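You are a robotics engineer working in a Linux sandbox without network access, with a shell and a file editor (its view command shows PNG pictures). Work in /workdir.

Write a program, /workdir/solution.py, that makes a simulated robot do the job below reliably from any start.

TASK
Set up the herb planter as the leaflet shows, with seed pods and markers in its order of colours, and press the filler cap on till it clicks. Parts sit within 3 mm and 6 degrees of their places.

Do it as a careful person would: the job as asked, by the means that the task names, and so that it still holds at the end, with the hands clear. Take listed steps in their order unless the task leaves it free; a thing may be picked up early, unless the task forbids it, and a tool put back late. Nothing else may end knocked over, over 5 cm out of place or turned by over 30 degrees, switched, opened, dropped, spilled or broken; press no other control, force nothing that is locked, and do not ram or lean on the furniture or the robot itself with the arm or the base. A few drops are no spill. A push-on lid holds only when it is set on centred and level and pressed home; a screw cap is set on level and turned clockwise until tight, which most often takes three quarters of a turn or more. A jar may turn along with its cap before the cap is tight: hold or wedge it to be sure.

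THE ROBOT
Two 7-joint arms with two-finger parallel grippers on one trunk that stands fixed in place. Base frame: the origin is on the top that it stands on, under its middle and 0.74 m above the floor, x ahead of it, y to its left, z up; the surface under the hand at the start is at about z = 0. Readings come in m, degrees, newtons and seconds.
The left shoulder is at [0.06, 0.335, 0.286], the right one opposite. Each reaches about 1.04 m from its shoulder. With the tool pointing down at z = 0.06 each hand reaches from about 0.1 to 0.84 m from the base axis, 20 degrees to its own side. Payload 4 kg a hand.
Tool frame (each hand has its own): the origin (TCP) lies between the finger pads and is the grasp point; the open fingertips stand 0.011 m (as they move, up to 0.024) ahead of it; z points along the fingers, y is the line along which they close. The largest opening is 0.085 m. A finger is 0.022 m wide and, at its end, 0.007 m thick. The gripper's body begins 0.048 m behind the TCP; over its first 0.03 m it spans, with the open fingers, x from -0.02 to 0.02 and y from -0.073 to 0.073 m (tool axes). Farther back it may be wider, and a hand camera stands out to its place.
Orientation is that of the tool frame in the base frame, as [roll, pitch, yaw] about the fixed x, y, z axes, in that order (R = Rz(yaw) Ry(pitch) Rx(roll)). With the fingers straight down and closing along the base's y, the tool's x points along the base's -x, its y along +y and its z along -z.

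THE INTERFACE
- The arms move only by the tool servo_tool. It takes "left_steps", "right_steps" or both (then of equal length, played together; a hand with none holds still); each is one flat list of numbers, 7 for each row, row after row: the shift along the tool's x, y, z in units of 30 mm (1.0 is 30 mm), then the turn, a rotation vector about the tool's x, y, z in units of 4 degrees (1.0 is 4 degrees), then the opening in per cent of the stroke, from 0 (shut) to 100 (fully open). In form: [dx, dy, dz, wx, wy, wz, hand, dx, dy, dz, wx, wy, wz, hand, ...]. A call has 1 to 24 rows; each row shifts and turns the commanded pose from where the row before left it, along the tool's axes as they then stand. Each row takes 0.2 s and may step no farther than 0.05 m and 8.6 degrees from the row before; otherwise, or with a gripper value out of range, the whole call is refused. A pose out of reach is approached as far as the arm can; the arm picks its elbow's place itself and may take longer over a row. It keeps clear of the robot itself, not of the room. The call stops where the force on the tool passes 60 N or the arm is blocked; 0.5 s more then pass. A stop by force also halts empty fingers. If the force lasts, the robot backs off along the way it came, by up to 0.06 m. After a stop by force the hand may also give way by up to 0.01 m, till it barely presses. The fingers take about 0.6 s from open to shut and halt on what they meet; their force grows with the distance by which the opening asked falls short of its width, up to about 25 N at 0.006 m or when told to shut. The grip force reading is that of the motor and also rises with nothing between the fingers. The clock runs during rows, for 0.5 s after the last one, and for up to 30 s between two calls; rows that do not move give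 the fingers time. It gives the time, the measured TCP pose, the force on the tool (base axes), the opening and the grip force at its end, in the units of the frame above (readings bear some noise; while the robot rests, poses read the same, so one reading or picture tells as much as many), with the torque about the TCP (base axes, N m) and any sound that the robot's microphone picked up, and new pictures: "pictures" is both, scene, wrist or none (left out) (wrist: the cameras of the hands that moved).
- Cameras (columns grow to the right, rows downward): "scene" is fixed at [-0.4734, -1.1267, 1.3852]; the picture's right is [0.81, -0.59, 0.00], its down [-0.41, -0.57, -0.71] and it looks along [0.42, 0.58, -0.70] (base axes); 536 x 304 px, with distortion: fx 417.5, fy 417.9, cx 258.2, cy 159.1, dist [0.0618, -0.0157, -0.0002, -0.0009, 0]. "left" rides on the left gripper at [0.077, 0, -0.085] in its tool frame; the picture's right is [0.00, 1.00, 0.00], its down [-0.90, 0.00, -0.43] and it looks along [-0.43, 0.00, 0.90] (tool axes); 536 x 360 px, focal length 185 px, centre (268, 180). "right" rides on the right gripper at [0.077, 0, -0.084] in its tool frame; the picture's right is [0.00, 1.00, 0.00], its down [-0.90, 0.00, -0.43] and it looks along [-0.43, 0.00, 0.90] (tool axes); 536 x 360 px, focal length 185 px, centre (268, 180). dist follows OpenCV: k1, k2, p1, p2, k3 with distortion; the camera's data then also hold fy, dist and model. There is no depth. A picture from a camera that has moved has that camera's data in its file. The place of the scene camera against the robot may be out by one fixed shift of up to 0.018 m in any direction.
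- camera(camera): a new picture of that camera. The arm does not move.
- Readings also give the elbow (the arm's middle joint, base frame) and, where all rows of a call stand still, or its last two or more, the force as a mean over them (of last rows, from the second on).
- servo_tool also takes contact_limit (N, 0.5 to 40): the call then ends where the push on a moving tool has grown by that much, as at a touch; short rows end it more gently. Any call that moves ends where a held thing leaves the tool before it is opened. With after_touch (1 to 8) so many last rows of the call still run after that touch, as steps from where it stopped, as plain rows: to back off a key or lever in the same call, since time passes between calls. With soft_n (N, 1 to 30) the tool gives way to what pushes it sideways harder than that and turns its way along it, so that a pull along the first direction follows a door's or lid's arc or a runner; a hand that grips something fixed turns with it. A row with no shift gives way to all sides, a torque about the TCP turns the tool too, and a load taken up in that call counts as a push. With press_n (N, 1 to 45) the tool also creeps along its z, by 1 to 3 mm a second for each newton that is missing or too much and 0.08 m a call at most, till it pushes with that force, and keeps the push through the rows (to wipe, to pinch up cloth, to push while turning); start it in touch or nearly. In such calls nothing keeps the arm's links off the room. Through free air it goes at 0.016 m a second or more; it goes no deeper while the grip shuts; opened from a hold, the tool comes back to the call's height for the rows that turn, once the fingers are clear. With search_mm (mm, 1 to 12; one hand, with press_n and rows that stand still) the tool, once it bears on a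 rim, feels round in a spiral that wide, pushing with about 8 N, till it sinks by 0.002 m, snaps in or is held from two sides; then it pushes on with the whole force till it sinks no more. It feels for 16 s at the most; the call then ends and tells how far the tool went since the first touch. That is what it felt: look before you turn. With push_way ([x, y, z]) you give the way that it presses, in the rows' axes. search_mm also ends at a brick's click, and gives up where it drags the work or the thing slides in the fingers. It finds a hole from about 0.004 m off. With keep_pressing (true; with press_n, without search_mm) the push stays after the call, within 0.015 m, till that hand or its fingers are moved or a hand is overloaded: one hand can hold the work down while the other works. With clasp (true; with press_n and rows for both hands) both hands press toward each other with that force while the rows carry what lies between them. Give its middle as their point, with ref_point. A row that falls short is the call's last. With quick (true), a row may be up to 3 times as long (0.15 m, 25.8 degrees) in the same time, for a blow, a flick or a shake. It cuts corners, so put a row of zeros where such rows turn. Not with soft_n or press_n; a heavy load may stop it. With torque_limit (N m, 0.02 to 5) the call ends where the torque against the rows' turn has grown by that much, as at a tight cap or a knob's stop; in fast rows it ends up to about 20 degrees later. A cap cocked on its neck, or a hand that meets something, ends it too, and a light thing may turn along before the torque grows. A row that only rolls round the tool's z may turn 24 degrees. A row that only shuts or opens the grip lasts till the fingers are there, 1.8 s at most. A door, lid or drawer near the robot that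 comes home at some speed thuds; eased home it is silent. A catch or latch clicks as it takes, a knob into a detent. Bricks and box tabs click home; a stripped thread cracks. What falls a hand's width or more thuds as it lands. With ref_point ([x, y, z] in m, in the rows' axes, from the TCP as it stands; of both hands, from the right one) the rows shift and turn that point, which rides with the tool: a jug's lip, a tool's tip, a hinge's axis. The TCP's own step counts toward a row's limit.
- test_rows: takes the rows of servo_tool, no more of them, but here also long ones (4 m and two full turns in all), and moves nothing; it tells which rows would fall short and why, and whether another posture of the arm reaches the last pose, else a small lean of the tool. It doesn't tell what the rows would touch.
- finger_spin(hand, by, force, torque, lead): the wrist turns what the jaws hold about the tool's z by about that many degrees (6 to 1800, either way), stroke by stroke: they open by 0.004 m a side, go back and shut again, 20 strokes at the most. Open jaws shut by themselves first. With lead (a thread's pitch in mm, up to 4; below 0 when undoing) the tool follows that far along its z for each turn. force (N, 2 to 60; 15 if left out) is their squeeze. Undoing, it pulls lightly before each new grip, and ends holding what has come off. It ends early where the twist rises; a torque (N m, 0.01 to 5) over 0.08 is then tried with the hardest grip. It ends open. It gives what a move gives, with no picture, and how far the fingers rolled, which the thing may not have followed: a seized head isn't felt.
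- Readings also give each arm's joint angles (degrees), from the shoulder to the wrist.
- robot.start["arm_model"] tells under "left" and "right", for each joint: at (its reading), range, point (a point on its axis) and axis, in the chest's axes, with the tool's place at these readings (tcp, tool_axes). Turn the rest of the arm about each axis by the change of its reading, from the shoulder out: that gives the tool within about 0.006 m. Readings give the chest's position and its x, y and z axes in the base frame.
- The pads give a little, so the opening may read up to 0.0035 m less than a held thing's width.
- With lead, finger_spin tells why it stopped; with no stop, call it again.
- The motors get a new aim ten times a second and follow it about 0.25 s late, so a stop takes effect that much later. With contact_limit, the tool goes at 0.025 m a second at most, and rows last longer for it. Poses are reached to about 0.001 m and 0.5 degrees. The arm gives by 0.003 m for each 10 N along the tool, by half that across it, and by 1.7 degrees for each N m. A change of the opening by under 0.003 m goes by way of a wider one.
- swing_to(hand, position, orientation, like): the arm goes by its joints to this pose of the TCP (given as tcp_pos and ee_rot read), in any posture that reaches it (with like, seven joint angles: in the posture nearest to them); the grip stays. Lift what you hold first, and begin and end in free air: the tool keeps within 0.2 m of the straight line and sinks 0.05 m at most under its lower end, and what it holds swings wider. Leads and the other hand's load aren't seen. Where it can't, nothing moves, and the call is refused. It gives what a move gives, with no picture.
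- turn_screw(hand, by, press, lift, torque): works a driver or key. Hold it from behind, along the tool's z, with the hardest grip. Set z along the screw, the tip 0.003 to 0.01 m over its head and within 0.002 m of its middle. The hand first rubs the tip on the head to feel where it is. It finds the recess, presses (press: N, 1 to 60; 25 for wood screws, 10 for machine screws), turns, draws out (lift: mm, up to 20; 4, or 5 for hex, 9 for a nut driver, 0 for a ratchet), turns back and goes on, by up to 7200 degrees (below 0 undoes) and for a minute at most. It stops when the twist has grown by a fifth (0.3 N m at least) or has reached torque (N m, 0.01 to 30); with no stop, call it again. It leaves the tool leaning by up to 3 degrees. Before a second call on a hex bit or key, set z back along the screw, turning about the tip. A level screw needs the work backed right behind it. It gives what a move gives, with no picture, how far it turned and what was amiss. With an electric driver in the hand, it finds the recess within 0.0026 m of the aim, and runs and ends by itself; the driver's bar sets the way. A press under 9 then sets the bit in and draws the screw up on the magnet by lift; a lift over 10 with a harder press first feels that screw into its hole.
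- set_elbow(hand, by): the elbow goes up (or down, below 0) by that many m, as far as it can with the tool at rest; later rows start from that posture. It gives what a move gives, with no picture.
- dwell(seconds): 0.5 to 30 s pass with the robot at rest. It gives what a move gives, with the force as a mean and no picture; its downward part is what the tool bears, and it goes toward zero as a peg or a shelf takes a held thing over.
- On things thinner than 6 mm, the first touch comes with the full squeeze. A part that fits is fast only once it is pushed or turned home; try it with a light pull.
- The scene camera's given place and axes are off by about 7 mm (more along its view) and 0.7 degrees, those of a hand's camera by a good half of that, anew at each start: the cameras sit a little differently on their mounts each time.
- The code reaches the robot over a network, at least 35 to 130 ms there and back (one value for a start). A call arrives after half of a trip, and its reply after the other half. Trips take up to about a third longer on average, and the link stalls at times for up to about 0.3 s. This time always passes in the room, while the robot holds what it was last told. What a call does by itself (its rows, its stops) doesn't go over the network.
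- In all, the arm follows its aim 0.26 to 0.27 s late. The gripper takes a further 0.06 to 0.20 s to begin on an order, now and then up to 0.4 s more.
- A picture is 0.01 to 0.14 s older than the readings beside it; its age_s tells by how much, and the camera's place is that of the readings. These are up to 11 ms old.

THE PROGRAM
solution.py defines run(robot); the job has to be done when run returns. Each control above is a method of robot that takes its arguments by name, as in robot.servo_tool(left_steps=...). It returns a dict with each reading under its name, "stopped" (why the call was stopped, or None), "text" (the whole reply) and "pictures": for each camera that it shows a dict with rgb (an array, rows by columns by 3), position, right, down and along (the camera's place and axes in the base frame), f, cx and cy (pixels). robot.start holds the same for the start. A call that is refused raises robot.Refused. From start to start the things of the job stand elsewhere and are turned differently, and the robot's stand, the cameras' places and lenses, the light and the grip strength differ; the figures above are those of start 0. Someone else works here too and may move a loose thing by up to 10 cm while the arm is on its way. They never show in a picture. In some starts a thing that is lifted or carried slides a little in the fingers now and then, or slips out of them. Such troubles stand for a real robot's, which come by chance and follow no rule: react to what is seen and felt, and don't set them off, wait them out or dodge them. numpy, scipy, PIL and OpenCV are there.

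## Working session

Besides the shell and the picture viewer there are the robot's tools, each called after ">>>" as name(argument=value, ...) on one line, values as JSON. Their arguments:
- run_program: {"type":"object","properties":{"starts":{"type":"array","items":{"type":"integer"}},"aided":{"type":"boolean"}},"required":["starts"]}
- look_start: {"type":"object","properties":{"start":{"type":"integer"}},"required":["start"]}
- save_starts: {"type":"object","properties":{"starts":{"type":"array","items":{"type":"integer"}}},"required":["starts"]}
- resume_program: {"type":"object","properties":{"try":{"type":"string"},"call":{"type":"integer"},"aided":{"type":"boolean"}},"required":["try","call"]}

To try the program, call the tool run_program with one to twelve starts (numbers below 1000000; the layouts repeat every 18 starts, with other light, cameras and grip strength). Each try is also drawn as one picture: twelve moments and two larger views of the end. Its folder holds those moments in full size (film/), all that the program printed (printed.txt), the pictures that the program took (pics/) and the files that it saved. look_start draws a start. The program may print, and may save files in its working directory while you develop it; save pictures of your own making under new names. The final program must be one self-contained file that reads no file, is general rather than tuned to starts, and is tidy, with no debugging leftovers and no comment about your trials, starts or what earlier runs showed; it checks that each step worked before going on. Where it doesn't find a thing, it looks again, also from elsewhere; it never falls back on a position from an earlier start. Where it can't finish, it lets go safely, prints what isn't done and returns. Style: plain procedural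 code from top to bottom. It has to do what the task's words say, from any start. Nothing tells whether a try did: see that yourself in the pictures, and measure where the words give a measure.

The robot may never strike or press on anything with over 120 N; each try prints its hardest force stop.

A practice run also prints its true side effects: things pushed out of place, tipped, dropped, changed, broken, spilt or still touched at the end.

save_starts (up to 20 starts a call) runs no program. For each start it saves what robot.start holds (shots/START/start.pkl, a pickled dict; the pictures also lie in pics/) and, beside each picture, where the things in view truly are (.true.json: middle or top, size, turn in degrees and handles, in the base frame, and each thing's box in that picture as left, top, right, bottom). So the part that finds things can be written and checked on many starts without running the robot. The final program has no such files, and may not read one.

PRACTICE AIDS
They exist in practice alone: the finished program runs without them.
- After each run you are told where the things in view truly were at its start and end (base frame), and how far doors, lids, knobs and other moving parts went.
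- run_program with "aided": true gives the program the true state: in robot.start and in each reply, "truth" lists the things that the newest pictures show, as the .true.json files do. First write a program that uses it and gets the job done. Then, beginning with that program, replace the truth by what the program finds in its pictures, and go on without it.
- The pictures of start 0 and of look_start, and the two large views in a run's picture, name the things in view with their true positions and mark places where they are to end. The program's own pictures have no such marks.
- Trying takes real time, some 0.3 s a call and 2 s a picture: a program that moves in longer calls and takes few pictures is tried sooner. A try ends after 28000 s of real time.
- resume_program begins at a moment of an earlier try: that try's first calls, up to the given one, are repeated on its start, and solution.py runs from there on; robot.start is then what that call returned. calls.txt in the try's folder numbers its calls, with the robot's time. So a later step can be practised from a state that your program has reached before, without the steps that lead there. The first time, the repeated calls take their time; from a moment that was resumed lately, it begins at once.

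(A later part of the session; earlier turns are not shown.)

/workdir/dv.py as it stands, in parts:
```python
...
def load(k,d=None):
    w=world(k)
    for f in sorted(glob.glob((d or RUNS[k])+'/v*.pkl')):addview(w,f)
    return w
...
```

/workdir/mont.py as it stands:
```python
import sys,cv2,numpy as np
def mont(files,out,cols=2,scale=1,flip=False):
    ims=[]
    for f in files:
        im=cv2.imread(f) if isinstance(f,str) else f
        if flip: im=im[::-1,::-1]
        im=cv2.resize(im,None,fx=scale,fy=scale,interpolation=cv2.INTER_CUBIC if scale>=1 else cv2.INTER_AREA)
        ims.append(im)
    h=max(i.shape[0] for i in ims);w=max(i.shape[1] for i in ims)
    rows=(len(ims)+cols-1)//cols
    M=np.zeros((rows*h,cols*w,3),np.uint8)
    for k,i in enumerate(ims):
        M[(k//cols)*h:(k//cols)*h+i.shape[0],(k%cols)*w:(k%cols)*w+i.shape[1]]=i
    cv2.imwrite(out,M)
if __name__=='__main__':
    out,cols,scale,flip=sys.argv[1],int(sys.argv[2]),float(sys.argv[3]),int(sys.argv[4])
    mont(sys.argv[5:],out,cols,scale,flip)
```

```bash
cd /workdir && ls runs runs/009_start0 runs/009_start0/* | head -100; sed -n 1,200p runs/009_start0/printed.txt | cut -c1-260 | head -120
```

```text
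runs/009_start0/L_done_cap.pkl
runs/009_start0/L_done_deck.pkl
runs/009_start0/L_done_gauge.pkl
runs/009_start0/L_hold_deck.pkl
runs/009_start0/L_over_cap.pkl
runs/009_start0/L_over_deck.pkl
runs/009_start0/L_over_gauge.pkl
runs/009_start0/L_side0.pkl
runs/009_start0/L_side1.pkl
runs/009_start0/L_side2.pkl
runs/009_start0/R_done_cup.pkl
runs/009_start0/R_done_dome.pkl
runs/009_start0/R_done_marker.pkl
runs/009_start0/R_done_pod.pkl
runs/009_start0/R_end0.pkl
runs/009_start0/R_end1.pkl
runs/009_start0/R_end2.pkl
runs/009_start0/R_end3.pkl
runs/009_start0/R_end4.pkl
runs/009_start0/R_end5.pkl
runs/009_start0/R_end6.pkl
runs/009_start0/R_end7.pkl
runs/009_start0/R_end8.pkl
runs/009_start0/R_hold_marker.pkl
runs/009_start0/R_over_cup.pkl
runs/009_start0/R_over_dome.pkl
runs/009_start0/R_over_marker.pkl
runs/009_start0/R_over_pod.pkl
runs/009_start0/calls.txt
runs/009_start0/film.png
runs/009_start0/printed.txt
runs/009_start0/solution.py

runs:
002_start1
003_start0
004_start0
005_start0
006_start0
007_start0
008_start0
009_start0
010_start10
010_start12
010_start3
010_start9
011_start0
011_start1
011_start11
011_start13
011_start14
011_start15
011_start2
011_start4
011_start5
011_start6
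011_start7
011_start8

runs/009_start0:
L_done_cap.pkl
L_done_deck.pkl
L_done_gauge.pkl
L_hold_deck.pkl
L_over_cap.pkl
L_over_deck.pkl
L_over_gauge.pkl
L_side0.pkl
L_side1.pkl
L_side2.pkl
R_done_cup.pkl
R_done_dome.pkl
R_done_marker.pkl
R_done_pod.pkl
R_end0.pkl
R_end1.pkl
R_end2.pkl
R_end3.pkl
R_end4.pkl
R_end5.pkl
R_end6.pkl
R_end7.pkl
R_end8.pkl
R_hold_marker.pkl
R_over_cup.pkl
R_over_dome.pkl
R_over_marker.pkl
R_over_pod.pkl
calls.txt
film
film.png
pics
printed.txt
solution.py

runs/009_start0/film:
00_0s.png
01_18s.png
02_42s.png
03_58s.png
right 4.8 n 17 err [-1.  -1.2 -1.6] [0.  0.  0.1] sw 4 psi 271 q7 95.2 F [-0.2, 0.1, -0.2] w 0.0851 z 0.2984  
-4.875809233925851
left 7.0 n 8 err [1.3 0.4 1.2] [-0.2 -0.   0.2] sw -1 psi 300 q7 -118.2 F [0.6, 0.4, -0.5] w 0.0851 z 0.2512  
swing [ 69.  18.  88. 113. -19.  67. -93.] [68.9, 17.7, 87.1, 113.2, -19.1, 67.1, -94.2] 11.2 [-0.1 -0.2 -0.5]
PICK [0.3017, 0.2261]
left 12.8 n 5 err [-2.8  1.7  0.4] [-0.4  0.1  0.2] sw -18 psi 292 q7 -86.5 F [-0.2, 0.6, 0.8] w 0.0354 z 0.1704  
left 14.0 n 3 err [-1.6  1.7  1.7] [-0.3  0.1  0.2] sw -23 psi 293 q7 -58.2 F [0.7, 0.1, 1.0] w 0.0354 z 0.0721  
left 15.2 n 3 err [0.1 1.3 0.6] [-0.4  0.1  0.2] sw -21 psi 293 q7 -47.4 F [-0.6, -0.1, 0.2] w 0.0354 z 0.0410  
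   trim [0.1 1.3 0.6]
left 16.0 n 1 err [0.6 1.  0.8] [-0.4 -0.   0.2] sw -21 psi 293 q7 -47.6 F [-0.6, 0.7, 0.4] w 0.0354 z 0.0412  
   trim [ 0.5 -0.3  0.8]
left 16.8 n 1 err [1.  0.8 0.7] [-0.4 -0.   0.2] sw -21 psi 293 q7 -47.6 F [-0.1, 0.4, -0.7] w 0.0354 z 0.0411  
   trim [ 0.4 -0.2  0.7]
left 17.6 n 1 err [1.4 0.6 0.8] [-0.4 -0.   0.2] sw -21 psi 293 q7 -47.6 F [-0.1, 0.0, 0.2] w 0.0354 z 0.0412  
   trim [ 0.4 -0.2  0.8]
left 18.4 n 1 err [0.1 0.1 0.5] [-0.4 -0.   0.2] sw -21 psi 293 q7 -47.5 F [-0.1, 0.0, 1.5] w 0.0354 z 0.0409  
left 19.5 n 1 err [0.9 0.9 0.9] [-0.4 -0.   0.2] sw -22 psi 293 q7 -47.5 F [0.7, -0.1, -0.1] w 0.0082 z 0.0413  
left 20.7 n 3 err [0.5 0.6 1.5] [-0.4 -0.   0.3] sw -22 psi 292 q7 -55.0 F [-0.6, -1.3, -0.9] w 0.0082 z 0.0619  
left 22.1 n 3 err [ 3.  -1.2  1. ] [-0.4 -0.   0.2] sw -15 psi 292 q7 -91.6 F [-0.5, 0.1, -0.7] w 0.0082 z 0.1910  
left 23.5 n 4 err [ 3.3 -1.3  0.9] [-0.4 -0.   0.2] sw -15 psi 292 q7 -91.6 F [0.4, 0.2, -1.9] w 0.0082 z 0.1909  
PUT deck
left 26.8 n 13 err [-1.1 -0.2  0.4] [-0.   0.3  0. ] sw -20 psi 235 q7 -33.2 F [0.0, 0.2, -1.8] w 0.0082 z 0.1904  
left 27.7 n 2 err [2.  1.7 2.4] [-0.1  0.3 -0.1] sw -22 psi 234 q7 -27.5 F [-0.8, 0.3, -0.8] w 0.0082 z 0.1208  
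left 29.2 n 4 err [1.  0.2 0.8] [-0.1  0.3 -0.1] sw -21 psi 234 q7 -26.6 F [-1.4, 0.2, -1.5] w 0.0082 z 0.1042  
   trim [1.  0.2 0.8]
left 30.0 n 1 err [0.6 0.2 1.3] [-0.1  0.3 -0.1] sw -22 psi 235 q7 -26.8 F [0.2, 0.4, -1.9] w 0.0082 z 0.1047  
   trim [-0.4  0.   1.3]
left 30.8 n 1 err [0.2 0.1 1.3] [-0.1  0.3 -0.1] sw -21 psi 235 q7 -26.8 F [0.8, -0.1, -2.1] w 0.0082 z 0.1047  
   trim [-0.4 -0.1  1.3]
left 31.6 n 1 err [0.2 1.  0.9] [-0.1  0.3 -0.1] sw -22 psi 234 q7 -26.6 F [0.4, -0.1, -0.9] w 0.0082 z 0.1043  
   trim [0.  0.9 0.9]
left 32.3 n 1 err [0.1 0.5 0.9] [-0.1  0.3 -0.1] sw -22 psi 235 q7 -26.8 F [0.9, 0.5, -1.8] w 0.0082 z 0.1043  
left 33.9 n 7 err [ 0.4  0.3 12.3] [-0.5  0.2  0. ] sw -21 psi 234 q7 -25.9 F [0.9, -0.1, -1.7] w 0.0082 z 0.0977 stopped in row 5 (left hand): the force on the tool changed by as much as was asked; the commanded pose now lies on the row's line, as far along a
   dz [ 0.2        -0.7         4.28602094]
left 35.3 n 4 err [-0.1  0.1  0.1] [0.2 0.2 0. ] sw -21 psi 234 q7 -26.2 F [0.4, 1.9, 0.2] w 0.0082 z 0.0978  
left 36.5 n 1 err [-0.7 -0.6 -0.6] [0.2 0.2 0. ] sw -21 psi 235 q7 -26.2 F [-0.9, 0.6, 0.5] w 0.0306 z 0.0971  
left 37.6 n 3 err [-1.4  0.1  0.4] [0.1 0.2 0. ] sw -21 psi 234 q7 -28.8 F [-0.6, 0.6, 1.2] w 0.0306 z 0.1281  
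left 38.4 n 1 err [-1.1 -0.3  0.9] [0.3 0.2 0. ] sw -20 psi 235 q7 -32.2 F [0.2, 0.1, -0.9] w 0.0306 z 0.1709  
PICK [0.508, 0.266]
left 41.6 n 12 err [ 0.4 -0.3  0.7] [0.1 0.3 0.3] sw -38 psi 278 q7 -62.6 F [-0.1, 0.9, -0.2] w 0.0499 z 0.1707  
left 42.8 n 3 err [ 3.4 -0.8  0.4] [-0.   0.6  0.3] sw -39 psi 279 q7 -55.0 F [-0.2, -0.3, -0.1] w 0.0499 z 0.0632  
left 44.1 n 4 err [1.3 0.9 2. ] [-0.   0.6  0.3] sw -37 psi 279 q7 -52.5 F [0.3, -0.9, 1.7] w 0.0499 z 0.0348  
   trim [1.3 0.9 2. ]
left 44.9 n 1 err [ 1.6 -0.2  2.2] [-0.1  0.6  0.3] sw -37 psi 279 q7 -52.6 F [0.5, 0.5, -0.7] w 0.0499 z 0.0350  
   trim [ 0.3 -1.1  2.2]
left 45.7 n 1 err [ 1.9 -1.2  2.2] [-0.1  0.6  0.3] sw -37 psi 279 q7 -52.6 F [0.1, 0.3, 0.2] w 0.0499 z 0.0350  
   trim [ 0.3 -1.   2.2]
left 46.5 n 1 err [ 1.6 -0.3  2.1] [-0.1  0.6  0.3] sw -37 psi 279 q7 -52.3 F [-1.1, 0.6, -0.2] w 0.0499 z 0.0349  
   trim [-0.3  0.9  2.1]
left 47.3 n 1 err [ 0.9 -0.2  2.2] [-0.1  0.6  0.3] sw -37 psi 279 q7 -52.4 F [0.7, 0.2, 0.3] w 0.0499 z 0.0350  
left 48.5 n 1 err [ 0.7 -0.2  1.3] [-0.1  0.6  0.3] sw -37 psi 279 q7 -52.3 F [0.4, 0.3, 1.0] w 0.028 z 0.0341  
left 49.7 n 3 err [ 0.6 -0.2  1.7] [-0.1  0.6  0.3] sw -37 psi 279 q7 -54.3 F [-0.8, 0.2, 0.0] w 0.028 z 0.0545  
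left 51.0 n 4 err [-2.4 -1.4  1. ] [-0.1  0.6  0.4] sw -37 psi 279 q7 -64.1 F [0.6, 0.4, 0.1] w 0.028 z 0.1910  
left 52.4 n 4 err [-2.2 -1.2  0. ] [-0.1  0.6  0.3] sw -38 psi 279 q7 -64.0 F [0.0, 0.2, 0.2] w 0.028 z 0.1900  
PUT cap
left 55.0 n 9 err [-3.4 -0.9  1.7] [-0.1  0.4  0.4] sw -46 psi 326 q7 -112.0 F [0.0, 0.1, -0.9] w 0.0274 z 0.1917  
left 56.0 n 2 err [-2.3 -0.5 -0.9] [-0.1  0.4  0.4] sw -44 psi 326 q7 -108.3 F [0.0, 0.1, 0.5] w 0.0274 z 0.1139  
left 57.4 n 4 err [-1.7  0.3 -0.6] [-0.1  0.5  0.4] sw -46 psi 326 q7 -107.0 F [0.0, 0.7, 0.2] w 0.0274 z 0.0992  
   trim [-1.7  0.3 -0.6]
left 58.2 n 1 err [-1.6 -0.7 -0.8] [-0.1  0.5  0.4] sw -46 psi 326 q7 -107.1 F [0.9, -0.4, 0.1] w 0.0274 z 0.0990  
   trim [ 0.1 -1.  -0.8]
left 59.0 n 1 err [-0.9 -0.8 -2.1] [-0.1  0.4  0.4] sw -46 psi 325 q7 -106.9 F [-0.8, -0.2, -0.3] w 0.0274 z 0.0977  
   trim [ 0.6 -0.1 -2.1]
left 59.7 n 1 err [-0.3 -1.1 -2. ] [-0.1  0.4  0.4] sw -46 psi 325 q7 -106.9 F [-0.2, -0.2, -1.1] w 0.0274 z 0.0978  
   trim [ 0.6 -0.3 -2. ]
left 60.5 n 1 err [-0.7 -0.7 -1.7] [-0.1  0.4  0.4] sw -46 psi 326 q7 -106.8 F [0.4, -0.5, 0.3] w 0.0274 z 0.0981  
left 61.9 n 6 err [-1.1  0.2 11. ] [-0.1  0.5  0.4] sw -46 psi 326 q7 -106.6 F [0.2, 0.0, -0.5] w 0.0274 z 0.0938 stopped in row 4 (left hand): the force on the tool changed by as much as was asked; the commanded pose now lies on the row's line, as far along a
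   dz [-0.78314595  1.30692468  2.96665527]
left 63.2 n 4 err [-0.2 -0.5  0. ] [-0.1 -0.  -0. ] sw -45 psi 326 q7 -106.7 F [2.3, 1.1, 0.2] w 0.0274 z 0.0938  
left 65.0 n 6 err [ 0.  -0.9 -0.3] [-0.1 -0.2 -0. ] sw -46 psi 326 q7 -106.6 F [0.7, 2.1, 7.1] w 0.0274 z 0.0935  
left 66.8 n 6 err [ 0.2  0.3 -1. ] [0. 0. 0.] sw -45 psi 326 q7 -106.6 F [-0.7, 3.0, 15.0] w 0.0274 z 0.0925  {'heard': 'snap'}
left 68.6 n 6 err [0.1 0.  0. ] [0. 0. 0.] sw -45 psi 326 q7 -106.5 F [-1.6, 3.3, 19.1] w 0.0274 z 0.0925  
left 70.4 n 6 err [ 0.1 -0.8 -3.6] [ 0.  -0.2 -0.1] sw -45 psi 326 q7 -106.5 F [-4.1, 6.0, 27.9] w 0.0274 z 0.0889  
left 72.0 n 1 err [ 0.  -0.1  0.3] [0. 0. 0.] sw -45 psi 326 q7 -106.6 F [-0.2, -0.3, 0.9] w 0.0405 z 0.0892  
left 73.4 n 4 err [ -0.9   0.3 -13.6] [ 0.2  0.2 -0.1] sw -45 psi 326 q7 -107.7 F [-0.5, 0.7, 0.0] w 0.0405 z 0.1053  
left 74.6 n 2 err [ 2.6 -2.5  1.1] [ 0.  -0.1  0. ] sw -45 psi 325 q7 -111.7 F [0.2, -0.8, -0.1] w 0.0405 z 0.1711  
PICK [0.336, 0.494]
left 78.6 n 13 err [1.5 0.2 0.6] [-0.3 -0.   0.2] sw -26 psi 239 q7 -26.7 F [0.0, 0.0, 0.1] w 0.0405 z 0.1706  
left 79.6 n 2 err [-1.  -0.3  0.8] [-0.  -0.1 -0.2] sw -27 psi 239 q7 -18.4 F [0.3, 0.0, 0.5] w 0.0405 z 0.1152  
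left 81.2 n 4 err [-1.  -2.2  0.4] [-0.  -0.1 -0.2] sw -27 psi 240 q7 -13.2 F [-0.3, 0.8, 0.3] w 0.0405 z 0.0848  
   trim [-1.  -2.2  0.4]
left 82.7 n 1 err [-1.  -1.1  0.5] [-0.1 -0.1 -0.2] sw -27 psi 239 q7 -12.9 F [0.9, 0.7, -0.8] w 0.0405 z 0.0849  
   trim [0.  1.1 0.5]
left 83.5 n 1 err [-0.9  0.   0.6] [-0.1 -0.1 -0.2] sw -27 psi 239 q7 -12.9 F [-0.5, -0.3, -0.1] w 0.0405 z 0.0850  
   trim [0.1 1.1 0.6]
left 84.3 n 1 err [-1.3  0.1  0.5] [-0.1 -0.1 -0.2] sw -27 psi 239 q7 -12.9 F [-1.1, 0.1, 0.0] w 0.0405 z 0.0849  
   trim [-0.4  0.1  0.5]
left 85.1 n 1 err [-0.6 -0.6  0.5] [-0.1 -0.1 -0.2] sw -27 psi 239 q7 -13.1 F [0.5, 0.3, 0.0] w 0.0405 z 0.0849  
left 86.3 n 1 err [-0.7 -0.6  0.4] [-0.1 -0.1 -0.2] sw -27 psi 239 q7 -13.1 F [-0.3, -0.6, 0.9] w 0.0139 z 0.0848  
left 87.4 n 3 err [-1.2 -0.2  1.2] [-0.1 -0.1 -0.2] sw -26 psi 239 q7 -16.8 F [-0.2, -0.3, 0.4] w 0.0139 z 0.1056  
left 88.4 n 2 err [-3.1  0.7 -0.1] [-0.1  0.  -0.2] sw -23 psi 239 q7 -30.5 F [-0.2, 0.3, 0.4] w 0.0139 z 0.1899  
left 89.8 n 4 err [-3.   0.4  0.3] [-0.1 -0.1 -0.2] sw -23 psi 239 q7 -30.6 F [0.2, -0.2, -0.5] w 0.0139 z 0.1903  
PUT gauge
left 93.2 n 10 err [1.3 1.3 1.3] [ 0.2  0.1 -0. ] sw -39 psi 313 q7 -94.6 F [0.5, 0.5, 0.5] w 0.0139 z 0.1913  
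left 94.7 n 1 err [-0.3 -0.5  0.6] [ 0.2  0.1 -0. ] sw -39 psi 313 q7 -93.0 F [-0.3, 0.0, 0.1] w 0.0139 z 0.1680  
left 96.2 n 4 err [ 0.4  0.  -0.7] [ 0.2  0.1 -0. ] sw -40 psi 313 q7 -91.6 F [-0.1, 0.1, -0.4] w 0.0139 z 0.1517  
   trim [ 0.4  0.  -0.7]
left 97.0 n 1 err [-0.1  0.8 -0.7] [ 0.2  0.1 -0. ] sw -39 psi 313 q7 -91.6 F [-0.7, -0.2, -0.5] w 0.0139 z 0.1517  
   trim [-0.5  0.8 -0.7]
left 97.8 n 1 err [ 0.1 -0.2 -0.4] [ 0.2  0.1 -0. ] sw -39 psi 313 q7 -91.8 F [0.2, 0.7, -0.5] w 0.0139 z 0.1520  
   trim [ 0.2 -1.  -0.4]
left 98.5 n 1 err [-0.4 -0.2 -0. ] [ 0.2  0.1 -0. ] sw -39 psi 313 q7 -91.7 F [-0.9, -0.8, -0.4] w 0.0139 z 0.1524  
   trim [-0.4  0.  -0. ]
left 99.3 n 1 err [-0.6 -0.3 -0.2] [ 0.2  0.1 -0. ] sw -39 psi 313 q7 -91.7 F [0.3, 0.3, -1.4] w 0.0139 z 0.1522  
left 103.7 n 21 err [-0.9  0.4  9.2] [ 0.2  0.1 -0. ] sw -39 psi 313 q7 -86.5 F [0.5, 0.1, 0.0] w 0.0139 z 0.0996 stopped in row 19 (left hand): the force on the tool changed by as much as was asked; the commanded pose now lies on the row's line, as far along 
   dz [-0.5166212   0.60248555  1.17551857]
left 105.1 n 4 err [ 0.  -0.3  0. ] [0. 0. 0.] sw -40 psi 313 q7 -86.5 F [-0.9, 1.0, 0.7] w 0.0139 z 0.0996  
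left 106.1 n 1 err [ 0.  -0.3 -0.1] [0. 0. 0.] sw -40 psi 313 q7 -86.5 F [-0.3, -0.7, 0.8] w 0.0246 z 0.0995  
left 107.5 n 4 err [ 0.8 -0.6  1. ] [0. 0. 0.] sw -39 psi 313 q7 -89.6 F [-0.2, -0.7, -0.1] w 0.0246 z 0.1306  
left 108.3 n 1 err [ 0.2 -2.   0.5] [-0.1 -0.1  0. ] sw -39 psi 313 q7 -93.7 F [0.8, -0.3, 0.6] w 0.0246 z 0.1705  
left 110.7 n 9 err [-2.   0.9  0.4] [-0.3 -0.2 -0.2] sw -34 psi 287 q7 -79.4 F [-0.5, -0.4, 0.0] w 0.0246 z 0.3304  
PICK [0.149, 0.023]
right 115.3 n 20 err [-0.9 -0.3 -3.6] [0.1 0.  0.1] sw -7 psi 284 q7 96.7 F [0.5, 1.4, 0.0] w 0.0699 z 0.1664  
right 117.1 n 2 err [ 0.9 -1.1 -3.5] [-0.2  0.1  0.2] sw -8 psi 284 q7 93.3 F [0.7, -0.4, 0.7] w 0.0706 z 0.0991  
right 118.5 n 4 err [-0.7 -1.  -2.4] [-0.1  0.1  0.2] sw -8 psi 284 q7 91.2 F [0.2, 0.8, -0.3] w 0.0699 z 0.0702  
   trim [-0.7 -1.  -2.4]
right 119.3 n 1 err [-0.8 -1.2 -2.2] [-0.2  0.1  0.2] sw -8 psi 284 q7 91.3 F [0.1, 0.1, -0.4] w 0.0699 z 0.0704  
   trim [-0.1 -0.2 -2.2]
right 121.0 n 1 err [-0.4 -1.2 -1.1] [-0.3  0.1  0.1] sw -8 psi 285 q7 91.5 F [-0.6, 0.1, 2.7] w 0.0412 z 0.0715  
right 122.2 n 3 err [ 0.8 -1.1 -2. ] [-0.3 -0.   0.1] sw -8 psi 284 q7 92.3 F [-0.3, 0.1, -0.2] w 0.0412 z 0.0906  
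```

```bash
cd /workdir && sed -n 121,260p runs/009_start0/printed.txt | grep -v trim | cut -c1-150 | awk 'NR%1==0' | grep -E "PICK|PUT|TOUCH|dz|stopped|heard|n 4 " | head -60; python - <<'E'
import pickle,cv2,numpy as np
from mont import mont
fs=['L_hold_deck','L_over_deck','L_over_cap','L_over_gauge','R_over_cup','R_over_pod','R_hold_marker','R_over_marker','R_over_dome']
ims=[pickle.load(open(f'runs/009_start0/{f}.pkl','rb'))['pic']['rgb'][...,::-1] for f in fs]
mont(ims,'tmp/a.png',3,1,True)
E
```

```text
right 124.8 n 4 err [ 0.5  0.3 -4.9] [ 0.1 -0.2  0.1] sw -7 psi 284 q7 97.2 F [0.2, 0.1, -0.2] w 0.0412 z 0.1851  
PUT cup
right 137.6 n 20 err [ 1.1 -1.2  8.1] [-0.   0.  -0.1] sw 3 psi 212 q7 36.0 F [0.5, -0.3, 0.0] w 0.0412 z 0.0907 stopped in row 19 (right hand): the f
   dz [ 0.36390546 -0.00945143  0.07871044]
right 139.0 n 4 err [ 0.  -0.1  0. ] [0. 0. 0.] sw 3 psi 212 q7 36.0 F [-0.5, -0.1, 0.5] w 0.0412 z 0.0907  
right 141.6 n 4 err [-0.2 -0.8  0.4] [0. 0. 0.] sw 2 psi 212 q7 35.6 F [0.0, 0.0, 0.8] w 0.0498 z 0.1211  
PICK [0.333, -0.338]
right 147.7 n 4 err [-2.6 -1.1 -1.7] [-0.  -0.   0.3] sw 5 psi 272 q7 105.0 F [0.5, -0.3, 0.6] w 0.0598 z 0.0885  
right 155.7 n 4 err [-1.2  1.   0.3] [-0.1 -0.   0.3] sw 1 psi 271 q7 93.8 F [-0.4, 0.4, -0.5] w 0.0 z 0.1903  
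PUT pod
right 161.9 n 4 err [-1.   1.   2.2] [0.1 0.2 0.1] sw 1 psi 212 q7 34.0 F [0.0, -0.3, 0.2] w 0.0 z 0.1649  
   dz [ 0.26390546 -1.30945143 -8.80780349]
right 170.0 n 4 err [-0.1 -0.7 -0.4] [-0.   0.2  0.1] sw 0 psi 212 q7 34.2 F [0.7, -1.2, -0.4] w 0.0 z 0.0943  
right 177.0 n 4 err [-0.5  0.1  0.1] [0.1 0.2 0.1] sw -0 psi 212 q7 33.9 F [-0.9, -0.8, -0.3] w 0.048 z 0.1248  
PICK [0.269, 0.323]
right 182.3 n 4 err [ 0.8  1.6 -0.8] [-0.3 -0.   0.3] sw -1 psi 196 q7 17.5 F [1.4, -0.3, -0.1] w 0.0299 z 0.0585  
right 188.1 n 4 err [-2.1  0.2  1.2] [-0.1 -0.   0.3] sw -2 psi 196 q7 16.9 F [0.6, -0.4, 0.0] w 0.004 z 0.1912  
left 194.3 n 4 err [-0.5 -3.1 -1.6] [-0.3  0.3  0.1] sw -18 psi 223 q7 -30.2 F [0.3, 0.2, -0.1] w 0.0246 z 0.2484  
left 204.4 n 4 err [ 0.4 -0.4 -0.7] [-0.5  0.1  0. ] sw -21 psi 237 q7 -39.1 F [0.2, -1.9, 0.4] w 0.0246 z 0.2793  
PUT marker
right 213.0 n 9 err [-0.4  0.3  8.5] [-0.   0.1  0.2] sw 1 psi 208 q7 29.6 F [0.4, 0.2, 1.2] w 0.004 z 0.1158 stopped in row 8 (right hand): the force
   dz [-0.0362229   0.29561729  0.4806293 ]
right 214.4 n 4 err [0.1 0.  0. ] [ 0.  -0.1 -0. ] sw 1 psi 208 q7 29.6 F [0.1, -0.9, 1.2] w 0.004 z 0.1158  
PICK [0.504, -0.511]
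right 223.6 n 4 err [ 0.4 -1.1  1.5] [ 0.  -0.1  0.1] sw 7 psi 292 q7 123.2 F [0.4, 0.2, 0.4] w 0.0756 z 0.0430  
right 232.2 n 4 err [-3.7 -0.3  0.1] [ 0.  -0.1  0.1] sw 6 psi 292 q7 119.9 F [-0.5, 0.8, -0.1] w 0.0477 z 0.1901  
PUT dome
right 239.2 n 4 err [-0.8  3.7 -2.1] [ 0.1 -0.1 -0.1] sw -6 psi 257 q7 72.4 F [-0.2, 0.3, 0.3] w 0.0477 z 0.1339  
right 245.0 n 13 err [-0.4  1.  14.4] [-0.  -0.1  0. ] sw -5 psi 257 q7 73.2 F [0.7, -0.8, 0.5] w 0.0477 z 0.1112 stopped in row 10 (right hand): the 
   dz [1.16390546 0.89054857 3.18601339]
right 246.4 n 4 err [-0.1  0.1  0. ] [ 0.   0.1 -0. ] sw -5 psi 257 q7 73.2 F [-0.7, 0.4, -0.4] w 0.0477 z 0.1112  
right 248.7 n 4 err [-0.4 -0.3  0.7] [ 0.   0.1 -0. ] sw -5 psi 257 q7 73.4 F [-0.4, 0.4, -1.0] w 0.0539 z 0.1419  
TOUCH
```

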